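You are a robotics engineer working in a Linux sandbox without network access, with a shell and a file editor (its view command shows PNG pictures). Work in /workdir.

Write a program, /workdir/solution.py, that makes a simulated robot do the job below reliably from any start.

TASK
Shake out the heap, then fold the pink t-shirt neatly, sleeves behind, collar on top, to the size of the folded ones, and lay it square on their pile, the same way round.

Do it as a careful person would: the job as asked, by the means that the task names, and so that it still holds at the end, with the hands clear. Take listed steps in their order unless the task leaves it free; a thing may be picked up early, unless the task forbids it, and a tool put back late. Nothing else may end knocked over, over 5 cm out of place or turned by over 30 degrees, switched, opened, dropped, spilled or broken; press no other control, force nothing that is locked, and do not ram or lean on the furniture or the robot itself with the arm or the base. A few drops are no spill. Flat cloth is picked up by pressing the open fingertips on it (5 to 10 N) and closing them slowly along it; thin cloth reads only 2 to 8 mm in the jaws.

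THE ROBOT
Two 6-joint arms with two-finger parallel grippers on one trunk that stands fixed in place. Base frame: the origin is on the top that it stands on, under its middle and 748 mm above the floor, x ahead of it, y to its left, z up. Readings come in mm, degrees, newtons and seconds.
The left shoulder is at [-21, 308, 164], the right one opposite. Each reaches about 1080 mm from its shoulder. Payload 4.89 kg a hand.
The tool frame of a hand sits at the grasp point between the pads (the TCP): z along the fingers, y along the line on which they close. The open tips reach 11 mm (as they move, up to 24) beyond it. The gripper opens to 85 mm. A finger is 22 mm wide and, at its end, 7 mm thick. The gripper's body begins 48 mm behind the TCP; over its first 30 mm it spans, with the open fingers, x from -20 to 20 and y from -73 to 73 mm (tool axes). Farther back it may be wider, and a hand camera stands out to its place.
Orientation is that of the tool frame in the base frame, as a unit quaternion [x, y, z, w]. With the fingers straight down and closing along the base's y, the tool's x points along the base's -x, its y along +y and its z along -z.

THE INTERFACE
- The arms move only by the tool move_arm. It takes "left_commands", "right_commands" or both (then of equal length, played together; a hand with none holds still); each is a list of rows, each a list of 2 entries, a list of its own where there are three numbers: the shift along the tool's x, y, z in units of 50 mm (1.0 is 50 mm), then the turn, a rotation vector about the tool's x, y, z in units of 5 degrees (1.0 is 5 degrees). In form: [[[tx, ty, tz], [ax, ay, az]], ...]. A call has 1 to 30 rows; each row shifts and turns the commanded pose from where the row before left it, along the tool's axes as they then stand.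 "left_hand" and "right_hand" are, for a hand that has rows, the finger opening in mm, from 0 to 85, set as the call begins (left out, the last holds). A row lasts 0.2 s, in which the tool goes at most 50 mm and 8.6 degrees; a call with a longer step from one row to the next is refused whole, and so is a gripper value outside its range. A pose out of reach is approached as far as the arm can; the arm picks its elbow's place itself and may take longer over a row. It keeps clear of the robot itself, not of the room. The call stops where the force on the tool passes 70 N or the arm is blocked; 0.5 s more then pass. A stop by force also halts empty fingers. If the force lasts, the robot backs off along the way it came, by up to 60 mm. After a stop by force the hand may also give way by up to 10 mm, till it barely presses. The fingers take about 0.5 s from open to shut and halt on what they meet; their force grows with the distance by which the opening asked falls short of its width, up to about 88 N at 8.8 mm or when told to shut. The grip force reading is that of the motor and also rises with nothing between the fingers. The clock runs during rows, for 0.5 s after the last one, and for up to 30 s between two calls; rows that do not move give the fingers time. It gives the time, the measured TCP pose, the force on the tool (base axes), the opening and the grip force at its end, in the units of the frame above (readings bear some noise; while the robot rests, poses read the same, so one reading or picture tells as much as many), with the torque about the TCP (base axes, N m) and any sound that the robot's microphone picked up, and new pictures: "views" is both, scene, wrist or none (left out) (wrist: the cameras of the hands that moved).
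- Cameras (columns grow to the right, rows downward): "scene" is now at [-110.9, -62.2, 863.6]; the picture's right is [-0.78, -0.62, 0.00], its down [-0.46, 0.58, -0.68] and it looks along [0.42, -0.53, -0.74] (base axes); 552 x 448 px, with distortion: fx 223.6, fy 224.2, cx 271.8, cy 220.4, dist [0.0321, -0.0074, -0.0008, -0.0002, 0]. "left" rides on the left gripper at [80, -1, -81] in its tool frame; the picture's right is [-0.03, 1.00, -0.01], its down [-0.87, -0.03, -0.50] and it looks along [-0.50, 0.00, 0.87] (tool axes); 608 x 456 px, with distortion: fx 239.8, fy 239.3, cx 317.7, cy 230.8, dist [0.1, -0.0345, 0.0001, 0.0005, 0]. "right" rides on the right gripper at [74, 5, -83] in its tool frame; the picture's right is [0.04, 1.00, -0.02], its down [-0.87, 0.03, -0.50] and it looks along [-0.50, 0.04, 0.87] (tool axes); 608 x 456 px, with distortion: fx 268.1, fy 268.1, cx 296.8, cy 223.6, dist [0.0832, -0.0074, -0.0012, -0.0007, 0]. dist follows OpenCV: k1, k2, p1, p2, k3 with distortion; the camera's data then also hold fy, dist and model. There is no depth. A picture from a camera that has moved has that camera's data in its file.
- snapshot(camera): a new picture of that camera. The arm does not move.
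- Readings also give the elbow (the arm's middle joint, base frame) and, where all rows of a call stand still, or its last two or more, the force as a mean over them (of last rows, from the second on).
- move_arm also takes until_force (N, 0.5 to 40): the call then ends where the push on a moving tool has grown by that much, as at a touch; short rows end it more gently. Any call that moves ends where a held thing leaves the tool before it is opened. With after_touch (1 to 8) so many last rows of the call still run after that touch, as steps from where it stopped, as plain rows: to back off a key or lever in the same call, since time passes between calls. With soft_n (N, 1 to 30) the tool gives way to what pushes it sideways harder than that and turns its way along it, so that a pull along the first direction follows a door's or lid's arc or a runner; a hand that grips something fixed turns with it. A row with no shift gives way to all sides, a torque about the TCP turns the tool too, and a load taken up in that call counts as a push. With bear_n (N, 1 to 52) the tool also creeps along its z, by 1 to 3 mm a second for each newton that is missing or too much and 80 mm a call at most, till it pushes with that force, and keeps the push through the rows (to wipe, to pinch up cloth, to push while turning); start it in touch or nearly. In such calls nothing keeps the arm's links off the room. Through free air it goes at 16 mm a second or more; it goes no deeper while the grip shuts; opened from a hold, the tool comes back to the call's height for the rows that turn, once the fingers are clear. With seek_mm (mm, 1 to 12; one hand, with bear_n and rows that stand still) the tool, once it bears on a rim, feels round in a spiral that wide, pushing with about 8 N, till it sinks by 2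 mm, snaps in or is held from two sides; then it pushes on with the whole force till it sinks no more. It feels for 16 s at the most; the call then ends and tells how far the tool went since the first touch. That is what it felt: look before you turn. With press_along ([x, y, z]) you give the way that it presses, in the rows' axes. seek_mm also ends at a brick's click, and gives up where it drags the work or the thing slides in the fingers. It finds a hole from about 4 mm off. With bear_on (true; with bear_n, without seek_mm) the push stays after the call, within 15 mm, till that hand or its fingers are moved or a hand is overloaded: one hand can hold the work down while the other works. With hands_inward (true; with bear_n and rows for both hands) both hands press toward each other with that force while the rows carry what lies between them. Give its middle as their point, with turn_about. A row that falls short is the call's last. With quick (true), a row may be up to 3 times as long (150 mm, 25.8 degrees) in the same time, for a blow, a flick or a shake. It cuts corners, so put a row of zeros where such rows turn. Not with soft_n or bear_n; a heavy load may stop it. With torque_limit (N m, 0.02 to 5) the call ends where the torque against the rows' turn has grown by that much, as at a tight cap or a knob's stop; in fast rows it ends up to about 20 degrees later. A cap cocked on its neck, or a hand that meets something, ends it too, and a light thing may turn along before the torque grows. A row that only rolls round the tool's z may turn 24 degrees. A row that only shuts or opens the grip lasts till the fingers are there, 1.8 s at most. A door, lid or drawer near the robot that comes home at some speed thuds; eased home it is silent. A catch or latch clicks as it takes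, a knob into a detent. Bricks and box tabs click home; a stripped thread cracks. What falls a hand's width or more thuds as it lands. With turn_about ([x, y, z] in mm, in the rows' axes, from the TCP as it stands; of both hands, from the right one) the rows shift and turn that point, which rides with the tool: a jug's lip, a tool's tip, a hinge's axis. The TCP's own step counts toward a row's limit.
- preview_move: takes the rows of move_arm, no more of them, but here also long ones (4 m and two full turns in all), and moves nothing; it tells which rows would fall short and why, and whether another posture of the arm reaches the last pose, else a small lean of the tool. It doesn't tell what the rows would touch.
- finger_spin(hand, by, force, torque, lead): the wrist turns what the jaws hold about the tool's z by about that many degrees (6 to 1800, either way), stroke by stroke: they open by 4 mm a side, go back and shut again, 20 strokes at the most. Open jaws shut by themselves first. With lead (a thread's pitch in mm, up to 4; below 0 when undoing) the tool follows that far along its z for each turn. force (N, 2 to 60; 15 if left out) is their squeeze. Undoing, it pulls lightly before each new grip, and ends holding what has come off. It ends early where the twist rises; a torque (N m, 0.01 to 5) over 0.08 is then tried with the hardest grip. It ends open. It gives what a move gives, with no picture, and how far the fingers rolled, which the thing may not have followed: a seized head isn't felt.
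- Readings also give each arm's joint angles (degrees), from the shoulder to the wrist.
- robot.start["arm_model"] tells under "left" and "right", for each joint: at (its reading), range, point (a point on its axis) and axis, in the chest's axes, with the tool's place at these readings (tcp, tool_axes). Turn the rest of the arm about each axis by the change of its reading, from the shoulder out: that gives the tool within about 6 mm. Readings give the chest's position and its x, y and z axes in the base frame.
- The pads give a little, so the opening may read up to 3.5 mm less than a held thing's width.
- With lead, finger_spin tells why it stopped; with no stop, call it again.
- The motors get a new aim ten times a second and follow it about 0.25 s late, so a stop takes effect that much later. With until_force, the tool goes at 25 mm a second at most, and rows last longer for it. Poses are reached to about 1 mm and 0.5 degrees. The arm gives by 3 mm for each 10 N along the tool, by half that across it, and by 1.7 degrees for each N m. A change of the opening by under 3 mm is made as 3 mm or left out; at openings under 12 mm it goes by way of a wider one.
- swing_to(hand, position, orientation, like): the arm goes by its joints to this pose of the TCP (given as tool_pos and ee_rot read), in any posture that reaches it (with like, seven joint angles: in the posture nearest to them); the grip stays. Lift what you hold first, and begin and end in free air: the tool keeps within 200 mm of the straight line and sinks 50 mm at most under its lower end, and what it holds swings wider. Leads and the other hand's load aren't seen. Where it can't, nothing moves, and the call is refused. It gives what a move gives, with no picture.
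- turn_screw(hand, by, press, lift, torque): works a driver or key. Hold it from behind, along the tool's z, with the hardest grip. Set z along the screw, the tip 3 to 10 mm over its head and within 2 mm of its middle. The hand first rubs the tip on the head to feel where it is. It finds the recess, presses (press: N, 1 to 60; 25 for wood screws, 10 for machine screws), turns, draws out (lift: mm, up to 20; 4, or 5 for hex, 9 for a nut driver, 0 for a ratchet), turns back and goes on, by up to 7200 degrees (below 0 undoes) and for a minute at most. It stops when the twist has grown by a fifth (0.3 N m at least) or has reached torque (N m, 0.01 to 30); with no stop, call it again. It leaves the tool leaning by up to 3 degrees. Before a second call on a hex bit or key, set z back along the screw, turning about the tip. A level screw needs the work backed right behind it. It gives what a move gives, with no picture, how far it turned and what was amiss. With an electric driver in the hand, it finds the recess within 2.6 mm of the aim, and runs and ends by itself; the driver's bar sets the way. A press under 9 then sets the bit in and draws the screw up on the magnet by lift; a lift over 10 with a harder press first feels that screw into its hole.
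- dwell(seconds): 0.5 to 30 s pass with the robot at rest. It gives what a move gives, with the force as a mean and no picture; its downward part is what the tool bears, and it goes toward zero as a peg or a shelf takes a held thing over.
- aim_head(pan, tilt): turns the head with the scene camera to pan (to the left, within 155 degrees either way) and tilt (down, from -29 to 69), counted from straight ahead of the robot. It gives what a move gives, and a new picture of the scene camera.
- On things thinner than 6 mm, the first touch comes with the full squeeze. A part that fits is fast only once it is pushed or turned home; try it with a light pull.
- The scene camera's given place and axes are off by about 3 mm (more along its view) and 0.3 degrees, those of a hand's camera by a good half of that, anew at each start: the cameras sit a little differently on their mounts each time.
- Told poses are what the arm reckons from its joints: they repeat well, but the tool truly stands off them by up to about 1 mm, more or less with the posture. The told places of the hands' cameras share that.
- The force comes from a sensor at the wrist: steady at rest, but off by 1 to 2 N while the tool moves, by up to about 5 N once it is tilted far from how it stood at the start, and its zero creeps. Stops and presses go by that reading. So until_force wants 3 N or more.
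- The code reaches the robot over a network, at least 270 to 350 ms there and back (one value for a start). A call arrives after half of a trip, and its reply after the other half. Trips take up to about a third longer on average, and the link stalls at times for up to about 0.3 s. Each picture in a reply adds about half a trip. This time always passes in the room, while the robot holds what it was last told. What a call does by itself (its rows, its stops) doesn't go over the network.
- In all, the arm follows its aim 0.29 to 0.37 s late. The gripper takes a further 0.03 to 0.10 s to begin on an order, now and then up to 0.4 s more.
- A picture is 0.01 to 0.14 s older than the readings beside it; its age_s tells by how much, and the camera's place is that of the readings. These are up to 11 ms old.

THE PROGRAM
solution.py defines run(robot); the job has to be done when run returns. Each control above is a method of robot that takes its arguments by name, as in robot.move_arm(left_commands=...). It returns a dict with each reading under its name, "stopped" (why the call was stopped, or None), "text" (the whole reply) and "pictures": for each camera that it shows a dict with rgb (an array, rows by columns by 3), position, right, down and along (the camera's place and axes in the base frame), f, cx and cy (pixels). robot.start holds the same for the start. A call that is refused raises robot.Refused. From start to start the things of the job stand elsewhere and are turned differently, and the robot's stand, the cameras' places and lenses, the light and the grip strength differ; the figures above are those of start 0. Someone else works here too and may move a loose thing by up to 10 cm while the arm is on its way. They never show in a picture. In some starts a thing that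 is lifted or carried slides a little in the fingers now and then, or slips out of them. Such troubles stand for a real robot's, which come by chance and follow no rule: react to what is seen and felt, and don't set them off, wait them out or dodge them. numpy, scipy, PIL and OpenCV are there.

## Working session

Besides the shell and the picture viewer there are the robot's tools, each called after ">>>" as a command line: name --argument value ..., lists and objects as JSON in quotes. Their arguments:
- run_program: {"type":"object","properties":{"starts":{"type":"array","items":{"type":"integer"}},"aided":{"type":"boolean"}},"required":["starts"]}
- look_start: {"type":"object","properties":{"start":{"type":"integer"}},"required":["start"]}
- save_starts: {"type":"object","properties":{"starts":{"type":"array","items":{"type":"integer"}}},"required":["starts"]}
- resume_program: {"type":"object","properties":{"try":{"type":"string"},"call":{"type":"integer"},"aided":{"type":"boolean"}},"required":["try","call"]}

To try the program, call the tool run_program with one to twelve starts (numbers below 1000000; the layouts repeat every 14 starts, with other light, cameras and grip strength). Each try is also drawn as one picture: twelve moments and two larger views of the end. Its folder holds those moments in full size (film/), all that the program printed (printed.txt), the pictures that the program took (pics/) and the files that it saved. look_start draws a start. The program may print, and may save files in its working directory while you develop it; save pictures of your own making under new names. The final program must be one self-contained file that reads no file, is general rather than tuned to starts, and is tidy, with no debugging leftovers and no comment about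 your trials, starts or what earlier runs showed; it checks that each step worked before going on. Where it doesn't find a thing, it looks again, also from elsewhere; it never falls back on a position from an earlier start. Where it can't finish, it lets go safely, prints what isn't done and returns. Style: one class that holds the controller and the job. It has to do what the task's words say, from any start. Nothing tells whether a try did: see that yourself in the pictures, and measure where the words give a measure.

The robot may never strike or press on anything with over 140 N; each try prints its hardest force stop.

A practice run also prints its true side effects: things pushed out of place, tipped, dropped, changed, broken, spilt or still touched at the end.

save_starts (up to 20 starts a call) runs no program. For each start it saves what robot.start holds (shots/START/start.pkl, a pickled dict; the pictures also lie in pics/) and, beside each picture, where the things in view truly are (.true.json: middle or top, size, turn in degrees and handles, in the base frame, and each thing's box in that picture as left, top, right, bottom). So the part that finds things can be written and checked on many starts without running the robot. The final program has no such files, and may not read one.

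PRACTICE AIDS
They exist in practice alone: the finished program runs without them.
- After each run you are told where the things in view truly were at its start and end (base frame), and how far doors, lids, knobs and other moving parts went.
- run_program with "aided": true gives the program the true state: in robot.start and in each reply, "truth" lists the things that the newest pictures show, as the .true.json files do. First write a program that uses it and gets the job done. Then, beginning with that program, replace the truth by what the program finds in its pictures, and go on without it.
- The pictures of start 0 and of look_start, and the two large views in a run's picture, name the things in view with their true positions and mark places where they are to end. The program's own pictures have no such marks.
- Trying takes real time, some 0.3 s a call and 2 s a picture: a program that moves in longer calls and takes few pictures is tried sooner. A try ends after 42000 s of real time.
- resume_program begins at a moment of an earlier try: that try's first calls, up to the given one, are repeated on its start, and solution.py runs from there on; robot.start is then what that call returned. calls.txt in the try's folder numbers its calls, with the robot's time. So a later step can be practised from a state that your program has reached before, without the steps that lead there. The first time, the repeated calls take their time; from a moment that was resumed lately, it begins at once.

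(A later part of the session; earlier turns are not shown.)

>>> run_program --starts '[418,419,420,421,422,423,425,426,427,428,430,431]'

```text
start 418: the program ran to its end; ended at 343 s after 97 calls; force stops 0; side effects: none; picture: runs/040_start418/film.png
truly, at the start (base frame, mm): pink t-shirt middle [273.0, -410.0, 22.0], its own corners (two of the hem, then the upper outer ends) [[268.0, -489.0, -8.0], [269.0, -417.0, -8.0], [377.0, -373.0, -8.0], [190.0, -455.0, -8.0]], the middle of its top edge [306.0, -330.0, -4.0], 21% lying open
truly, at the end (base frame, mm): pink t-shirt middle [42.0, 176.0, 44.0], its own corners (two of the hem, then the upper outer ends) [[135.0, 178.0, 46.0], [127.0, 136.0, 48.0], [56.0, 173.0, 42.0], [3.0, 189.0, 36.0]], the middle of its top edge [142.0, 158.0, 38.0], 25% lying open; folded yellow t-shirt middle [44.0, 178.0, 20.0]; folded purple t-shirt middle [49.0, 172.0, 0.0]

start 419: the program ran to its end; ended at 312 s after 89 calls; force stops 0; side effects: none; picture: runs/040_start419/film.png
truly, at the start (base frame, mm): pink t-shirt middle [283.0, -414.0, 28.0], its own corners (two of the hem, then the upper outer ends) [[312.0, -488.0, -2.0], [282.0, -421.0, -2.0], [361.0, -336.0, -2.0], [227.0, -490.0, -2.0]], the middle of its top edge [278.0, -327.0, 2.0], 21% lying open; folded yellow t-shirt middle [192.0, 204.0, 26.0]; folded purple t-shirt middle [200.0, 203.0, 6.0]
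truly, at the end (base frame, mm): pink t-shirt middle [192.0, 201.0, 49.0], its own corners (two of the hem, then the upper outer ends) [[257.0, 282.0, 49.0], [290.0, 227.0, 51.0], [171.0, 261.0, 52.0], [187.0, 189.0, 42.0]], the middle of its top edge [280.0, 256.0, 40.0], 27% lying open; folded yellow t-shirt middle [192.0, 204.0, 26.0]; folded purple t-shirt middle [200.0, 203.0, 6.0]

start 420: the program ran to its end; ended at 311 s after 87 calls; force stops 0; side effects: none; picture: runs/040_start420/film.png
truly, at the start (base frame, mm): pink t-shirt middle [313.0, -429.0, 23.0], its own corners (two of the hem, then the upper outer ends) [[319.0, -508.0, -7.0], [309.0, -435.0, -7.0], [410.0, -377.0, -7.0], [237.0, -485.0, -7.0]], the middle of its top edge [334.0, -344.0, -3.0], 20% lying open
truly, at the end (base frame, mm): pink t-shirt middle [98.0, 190.0, 44.0], its own corners (two of the hem, then the upper outer ends) [[195.0, 207.0, 48.0], [184.0, 158.0, 44.0], [129.0, 241.0, 45.0], [76.0, 197.0, 41.0]], the middle of its top edge [195.0, 156.0, 39.0], 25% lying open; folded yellow t-shirt middle [102.0, 186.0, 21.0]; folded purple t-shirt middle [107.0, 179.0, 1.0]

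start 421: the program ran to its end; ended at 347 s after 96 calls; force stops 0; side effects: none; picture: runs/040_start421/film.png
truly, at the start (base frame, mm): pink t-shirt middle [371.0, -324.0, 28.0], its own corners (two of the hem, then the upper outer ends) [[369.0, -403.0, -2.0], [366.0, -330.0, -2.0], [473.0, -282.0, -3.0], [289.0, -372.0, -3.0]], the middle of its top edge [400.0, -242.0, 1.0], 21% lying open
truly, at the end (base frame, mm): pink t-shirt middle [97.0, 223.0, 50.0], its own corners (two of the hem, then the upper outer ends) [[185.0, 252.0, 40.0], [189.0, 194.0, 51.0], [126.0, 273.0, 52.0], [74.0, 273.0, 44.0]], the middle of its top edge [187.0, 219.0, 39.0], 24% lying open; folded yellow t-shirt middle [96.0, 221.0, 25.0]; folded purple t-shirt middle [102.0, 216.0, 6.0]

start 422: the program ran to its end; ended at 353 s after 101 calls; force stops 0; side effects: none; picture: runs/040_start422/film.png
truly, at the start (base frame, mm): pink t-shirt middle [406.0, -269.0, 28.0], its own corners (two of the hem, then the upper outer ends) [[429.0, -345.0, -2.0], [404.0, -276.0, -2.0], [491.0, -198.0, -3.0], [344.0, -340.0, -3.0]], the middle of its top edge [409.0, -182.0, 1.0], 21% lying open
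truly, at the end (base frame, mm): pink t-shirt middle [129.0, 201.0, 48.0], its own corners (two of the hem, then the upper outer ends) [[202.0, 268.0, 45.0], [224.0, 238.0, 47.0], [113.0, 246.0, 51.0], [71.0, 205.0, 45.0]], the middle of its top edge [206.0, 260.0, 47.0], 25% lying open; folded yellow t-shirt middle [135.0, 199.0, 25.0]; folded purple t-shirt middle [143.0, 198.0, 6.0]

start 423: the program ran to its end; ended at 317 s after 87 calls; force stops 0; side effects: none; picture: runs/040_start423/film.png
truly, at the start (base frame, mm): pink t-shirt middle [396.0, -392.0, 25.0], its own corners (two of the hem, then the upper outer ends) [[393.0, -472.0, -5.0], [391.0, -399.0, -5.0], [498.0, -352.0, -6.0], [314.0, -440.0, -6.0]], the middle of its top edge [426.0, -311.0, -2.0], 20% lying open; folded yellow t-shirt middle [183.0, 161.0, 23.0]; folded purple t-shirt middle [186.0, 153.0, 3.0]
truly, at the end (base frame, mm): pink t-shirt middle [176.0, 167.0, 45.0], its own corners (two of the hem, then the upper outer ends) [[283.0, 153.0, 46.0], [248.0, 95.0, 47.0], [226.0, 200.0, 44.0], [160.0, 182.0, 37.0]], the middle of its top edge [266.0, 119.0, 51.0], 25% lying open; folded yellow t-shirt middle [184.0, 161.0, 21.0]; folded purple t-shirt middle [186.0, 153.0, 3.0]

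start 425: the program ran to its end; ended at 377 s after 106 calls; force stops 0; side effects: none; picture: runs/040_start425/film.png
truly, at the start (base frame, mm): pink t-shirt middle [375.0, -337.0, 30.0], its own corners (two of the hem, then the upper outer ends) [[378.0, -416.0, -1.0], [372.0, -344.0, -1.0], [475.0, -290.0, -1.0], [297.0, -390.0, -1.0]], the middle of its top edge [400.0, -254.0, 3.0], 21% lying open
truly, at the end (base frame, mm): pink t-shirt middle [128.0, 190.0, 51.0], its own corners (two of the hem, then the upper outer ends) [[187.0, 288.0, 53.0], [217.0, 254.0, 54.0], [133.0, 168.0, 49.0], [98.0, 200.0, 45.0]], the middle of its top edge [211.0, 244.0, 61.0], 26% lying open; folded yellow t-shirt middle [126.0, 185.0, 27.0]; folded purple t-shirt middle [135.0, 185.0, 8.0]

start 426: the program ran to its end; ended at 421 s after 116 calls; force stops 0; side effects: none; picture: runs/040_start426/film.png
truly, at the start (base frame, mm): pink t-shirt middle [345.0, -441.0, 24.0], its own corners (two of the hem, then the upper outer ends) [[362.0, -518.0, -6.0], [343.0, -448.0, -6.0], [436.0, -377.0, -7.0], [278.0, -506.0, -7.0]], the middle of its top edge [355.0, -355.0, -3.0], 21% lying open; folded yellow t-shirt middle [197.0, 39.0, 22.0]; folded purple t-shirt middle [203.0, 33.0, 2.0]
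truly, at the end (base frame, mm): pink t-shirt middle [195.0, 35.0, 45.0], its own corners (two of the hem, then the upper outer ends) [[297.0, 59.0, 45.0], [293.0, 10.0, 47.0], [222.0, 83.0, 51.0], [190.0, 2.0, 40.0]], the middle of its top edge [304.0, 32.0, 45.0], 26% lying open; folded yellow t-shirt middle [197.0, 39.0, 21.0]; folded purple t-shirt middle [203.0, 33.0, 2.0]

start 427: the program ran to its end; ended at 308 s after 85 calls; force stops 0; side effects: none; picture: runs/040_start427/film.png
truly, at the start (base frame, mm): pink t-shirt middle [423.0, -299.0, 26.0], its own corners (two of the hem, then the upper outer ends) [[422.0, -379.0, -5.0], [419.0, -306.0, -5.0], [524.0, -256.0, -5.0], [343.0, -349.0, -5.0]], the middle of its top edge [450.0, -217.0, -1.0], 21% lying open
truly, at the end (base frame, mm): pink t-shirt middle [100.0, 214.0, 48.0], its own corners (two of the hem, then the upper outer ends) [[195.0, 241.0, 44.0], [203.0, 193.0, 53.0], [118.0, 272.0, 48.0], [83.0, 234.0, 41.0]], the middle of its top edge [199.0, 219.0, 45.0], 25% lying open; folded yellow t-shirt middle [101.0, 212.0, 23.0]; folded purple t-shirt middle [107.0, 207.0, 3.0]

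start 428: the program ran to its end; ended at 313 s after 85 calls; force stops 0; side effects: none; picture: runs/040_start428/film.png
truly, at the start (base frame, mm): pink t-shirt middle [303.0, -522.0, 27.0], its own corners (two of the hem, then the upper outer ends) [[319.0, -599.0, -4.0], [301.0, -529.0, -4.0], [394.0, -459.0, -4.0], [235.0, -587.0, -4.0]], the middle of its top edge [314.0, -435.0, 0.0], 20% lying open; folded yellow t-shirt middle [171.0, 92.0, 25.0]; folded purple t-shirt middle [177.0, 98.0, 5.0]
truly, at the end (base frame, mm): pink t-shirt middle [168.0, 79.0, 47.0], its own corners (two of the hem, then the upper outer ends) [[144.0, 173.0, 47.0], [206.0, 159.0, 46.0], [119.0, 115.0, 54.0], [124.0, 71.0, 48.0]], the middle of its top edge [186.0, 189.0, 37.0], 27% lying open; folded yellow t-shirt middle [171.0, 92.0, 24.0]; folded purple t-shirt middle [177.0, 98.0, 4.0]

start 430: the program ran to its end; ended at 381 s after 107 calls; force stops 0; side effects: none; picture: runs/040_start430/film.png
truly, at the start (base frame, mm): pink t-shirt middle [310.0, -321.0, 30.0], its own corners (two of the hem, then the upper outer ends) [[309.0, -400.0, 0.0], [306.0, -328.0, 0.0], [413.0, -279.0, 0.0], [230.0, -370.0, 0.0]], the middle of its top edge [339.0, -239.0, 4.0], 20% lying open
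truly, at the end (base frame, mm): pink t-shirt middle [89.0, 168.0, 51.0], its own corners (two of the hem, then the upper outer ends) [[184.0, 208.0, 43.0], [172.0, 171.0, 59.0], [87.0, 117.0, 47.0], [64.0, 203.0, 51.0]], the middle of its top edge [195.0, 178.0, 41.0], 25% lying open; folded yellow t-shirt middle [102.0, 169.0, 27.0]; folded purple t-shirt middle [109.0, 164.0, 8.0]
truly, parts that move: dressing up chest lid turns from 0 (shut) to 88 (open) degrees: 15.6 at the start, 15.6 to 15.6 on the way, 15.6 at the end

start 431: the program ran to its end; ended at 296 s after 86 calls; force stops 0; side effects: none; picture: runs/040_start431/film.png
truly, at the start (base frame, mm): pink t-shirt middle [305.0, -324.0, 28.0], its own corners (two of the hem, then the upper outer ends) [[330.0, -399.0, -2.0], [303.0, -331.0, -2.0], [387.0, -250.0, -2.0], [245.0, -397.0, -2.0]], the middle of its top edge [305.0, -237.0, 2.0], 21% lying open
truly, at the end (base frame, mm): pink t-shirt middle [10.0, 185.0, 51.0], its own corners (two of the hem, then the upper outer ends) [[110.0, 219.0, 50.0], [107.0, 171.0, 59.0], [24.0, 227.0, 50.0], [4.0, 180.0, 42.0]], the middle of its top edge [113.0, 188.0, 48.0], 25% lying open; folded yellow t-shirt middle [10.0, 183.0, 26.0]; folded purple t-shirt middle [17.0, 178.0, 6.0]
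```

```bash
cd /workdir/dev; cat ../runs/040*/printed.txt; python3 ff.py '040_*' | cut -c5- | sed 's/pile.*size/size/'
```

```text
start418 size [218.8 185.1] pink [227.7 192.3] edges [ 3.1 -8.1 11.9 -0.8] collar 2 
start419 size [217.  185.9] pink [222.7 185.4] edges [ 6.8 -6.6 12.5 -7. ] collar 2 
start420 size [217.9 185.1] pink [226.5 181.6] edges [ 2.6  3.8 11.2  0.3] collar -14 
start421 size [219.2 186.7] pink [219.9 182.3] edges [ 6.7  1.   7.4 -3.4] collar 0 
start422 size [216.  184.9] pink [213.8 190.2] edges [6.7 0.1 4.4 5.4] collar -2 
start423 size [219.7 186.3] pink [220.2 189. ] edges [-5.  -5.  -4.5 -2.3] collar 4 
start425 size [218.  186.6] pink [215.2 181.9] edges [17.4  1.7 14.6 -3. ] collar -14 
start426 size [217.2 184.8] pink [226.2 182.7] edges [ 3.2 -6.2 12.3 -8.4] collar 6 
start427 size [218.6 185.6] pink [222.2 179.6] edges [ 8.3  1.2 12.  -4.7] collar 0 
start428 size [222.2 188.3] pink [223.3 190.9] edges [-3.3 -4.7 -2.1 -2.1] collar -4 
start430 size [216.7 185.4] pink [222.2 175.9] edges [-4.4  3.3  1.  -6.1] collar -6 
start431 size [219. 186.] pink [223.4 177.5] edges [ 4.1  3.7  8.5 -4.8] collar -2 
```

View /workdir/tmp/a.png

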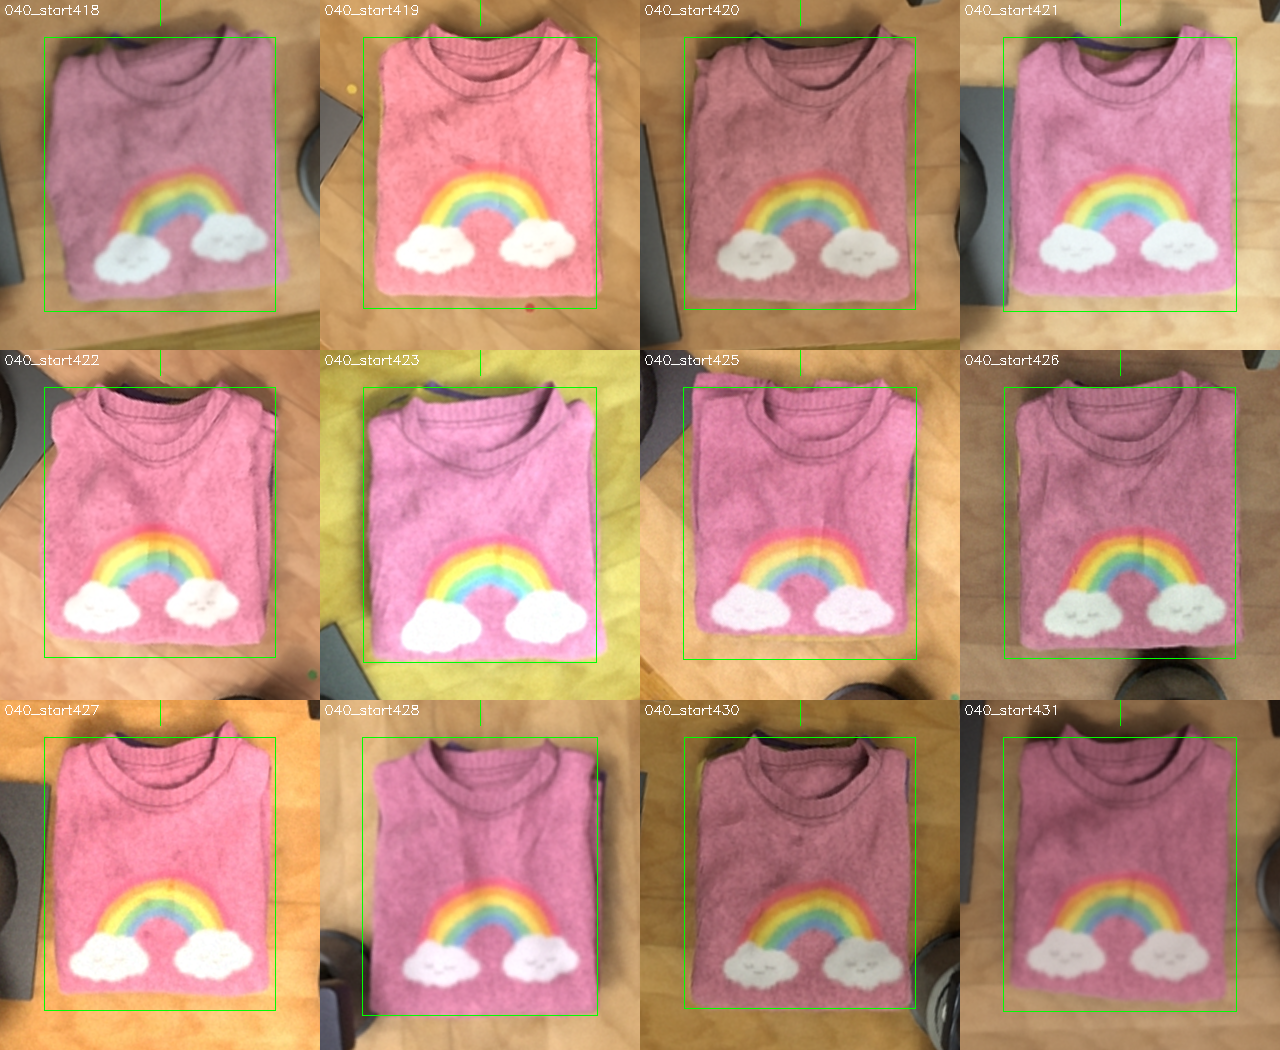

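```bash
cd /workdir && cmp solution.py dev/final_040.py && echo same; wc -l solution.py; python -c "import ast;ast.parse(open('solution.py').read());print('ok')"; grep -nE "open\(|truth|imwrite|\.save\(|pickle|np\.load" solution.py | head; grep -n "^class \|^def " solution.py
```

```text
same
1277 solution.py
ok
21:def vec(*parts):
25:def unit(v):
29:def toward(angle):
33:def heading(v):
37:def wrap(angle):
41:def to_world(frame, points):
46:def to_frame(frame, points):
50:def resample(polygon, step):
58:def normals(ring, span=2):
73:def tool_frame(pose):
80:def rows_along(track):
87:def joined(liftings, layings):
103:def rod(a, b, radius, count):
108:def arm_shape(hand, pose):
144:def gaps(a, b):
152:def gap(a, b):
156:def crowding(apart):
161:def cheapest_leans(left, right):
191:def project(picture, points):
212:def log_colour(picture):
218:def top_view(picture, z):
224:def sample(picture, colours, points, z):
232:def disc(radius):
237:def morph(mask, operation, radius):
241:def fill(polygon):
247:def footings():
254:def outline(mask):
263:def wood_colour(picture, z):
271:def find_table(pictures, z):
295:def find_pink(pictures, z, region):
335:def mirrored(half):
350:def guess_piles(picture, z, region):
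383:def fit_pile(pictures, frame, z, size=None):
430:def find_pile(pictures, z, region, size=None):
440:def match(ring, stretch, near=None):
466:def hull(ring):
470:def nearest(ring, point):
474:def outside(ring, point):
479:def edge_at(ring, index):
484:def find_sleeve(ring):
490:def shoulder_holds(ring, frame, reach, least_slope):
513:def find_hem(ring):
524:def hem_holds(ring, frame):
533:def far_holds(ring, points, angle):
543:def find_collar(ring, near):
548:def sides_at(local, stations):
554:def settle(ring, angle, stations, turn=True):
569:def judge_spread(ring, angle):
587:def band_offset(pictures, end, z):
599:def judge_folded(cloth, z, frame, size):
624:class Mishap(Exception):
628:class NoWay(Mishap):
632:class Retry(Exception):
636:class GiveUp(Exception):
640:class ShirtFolder:
1276:def run(robot):
```

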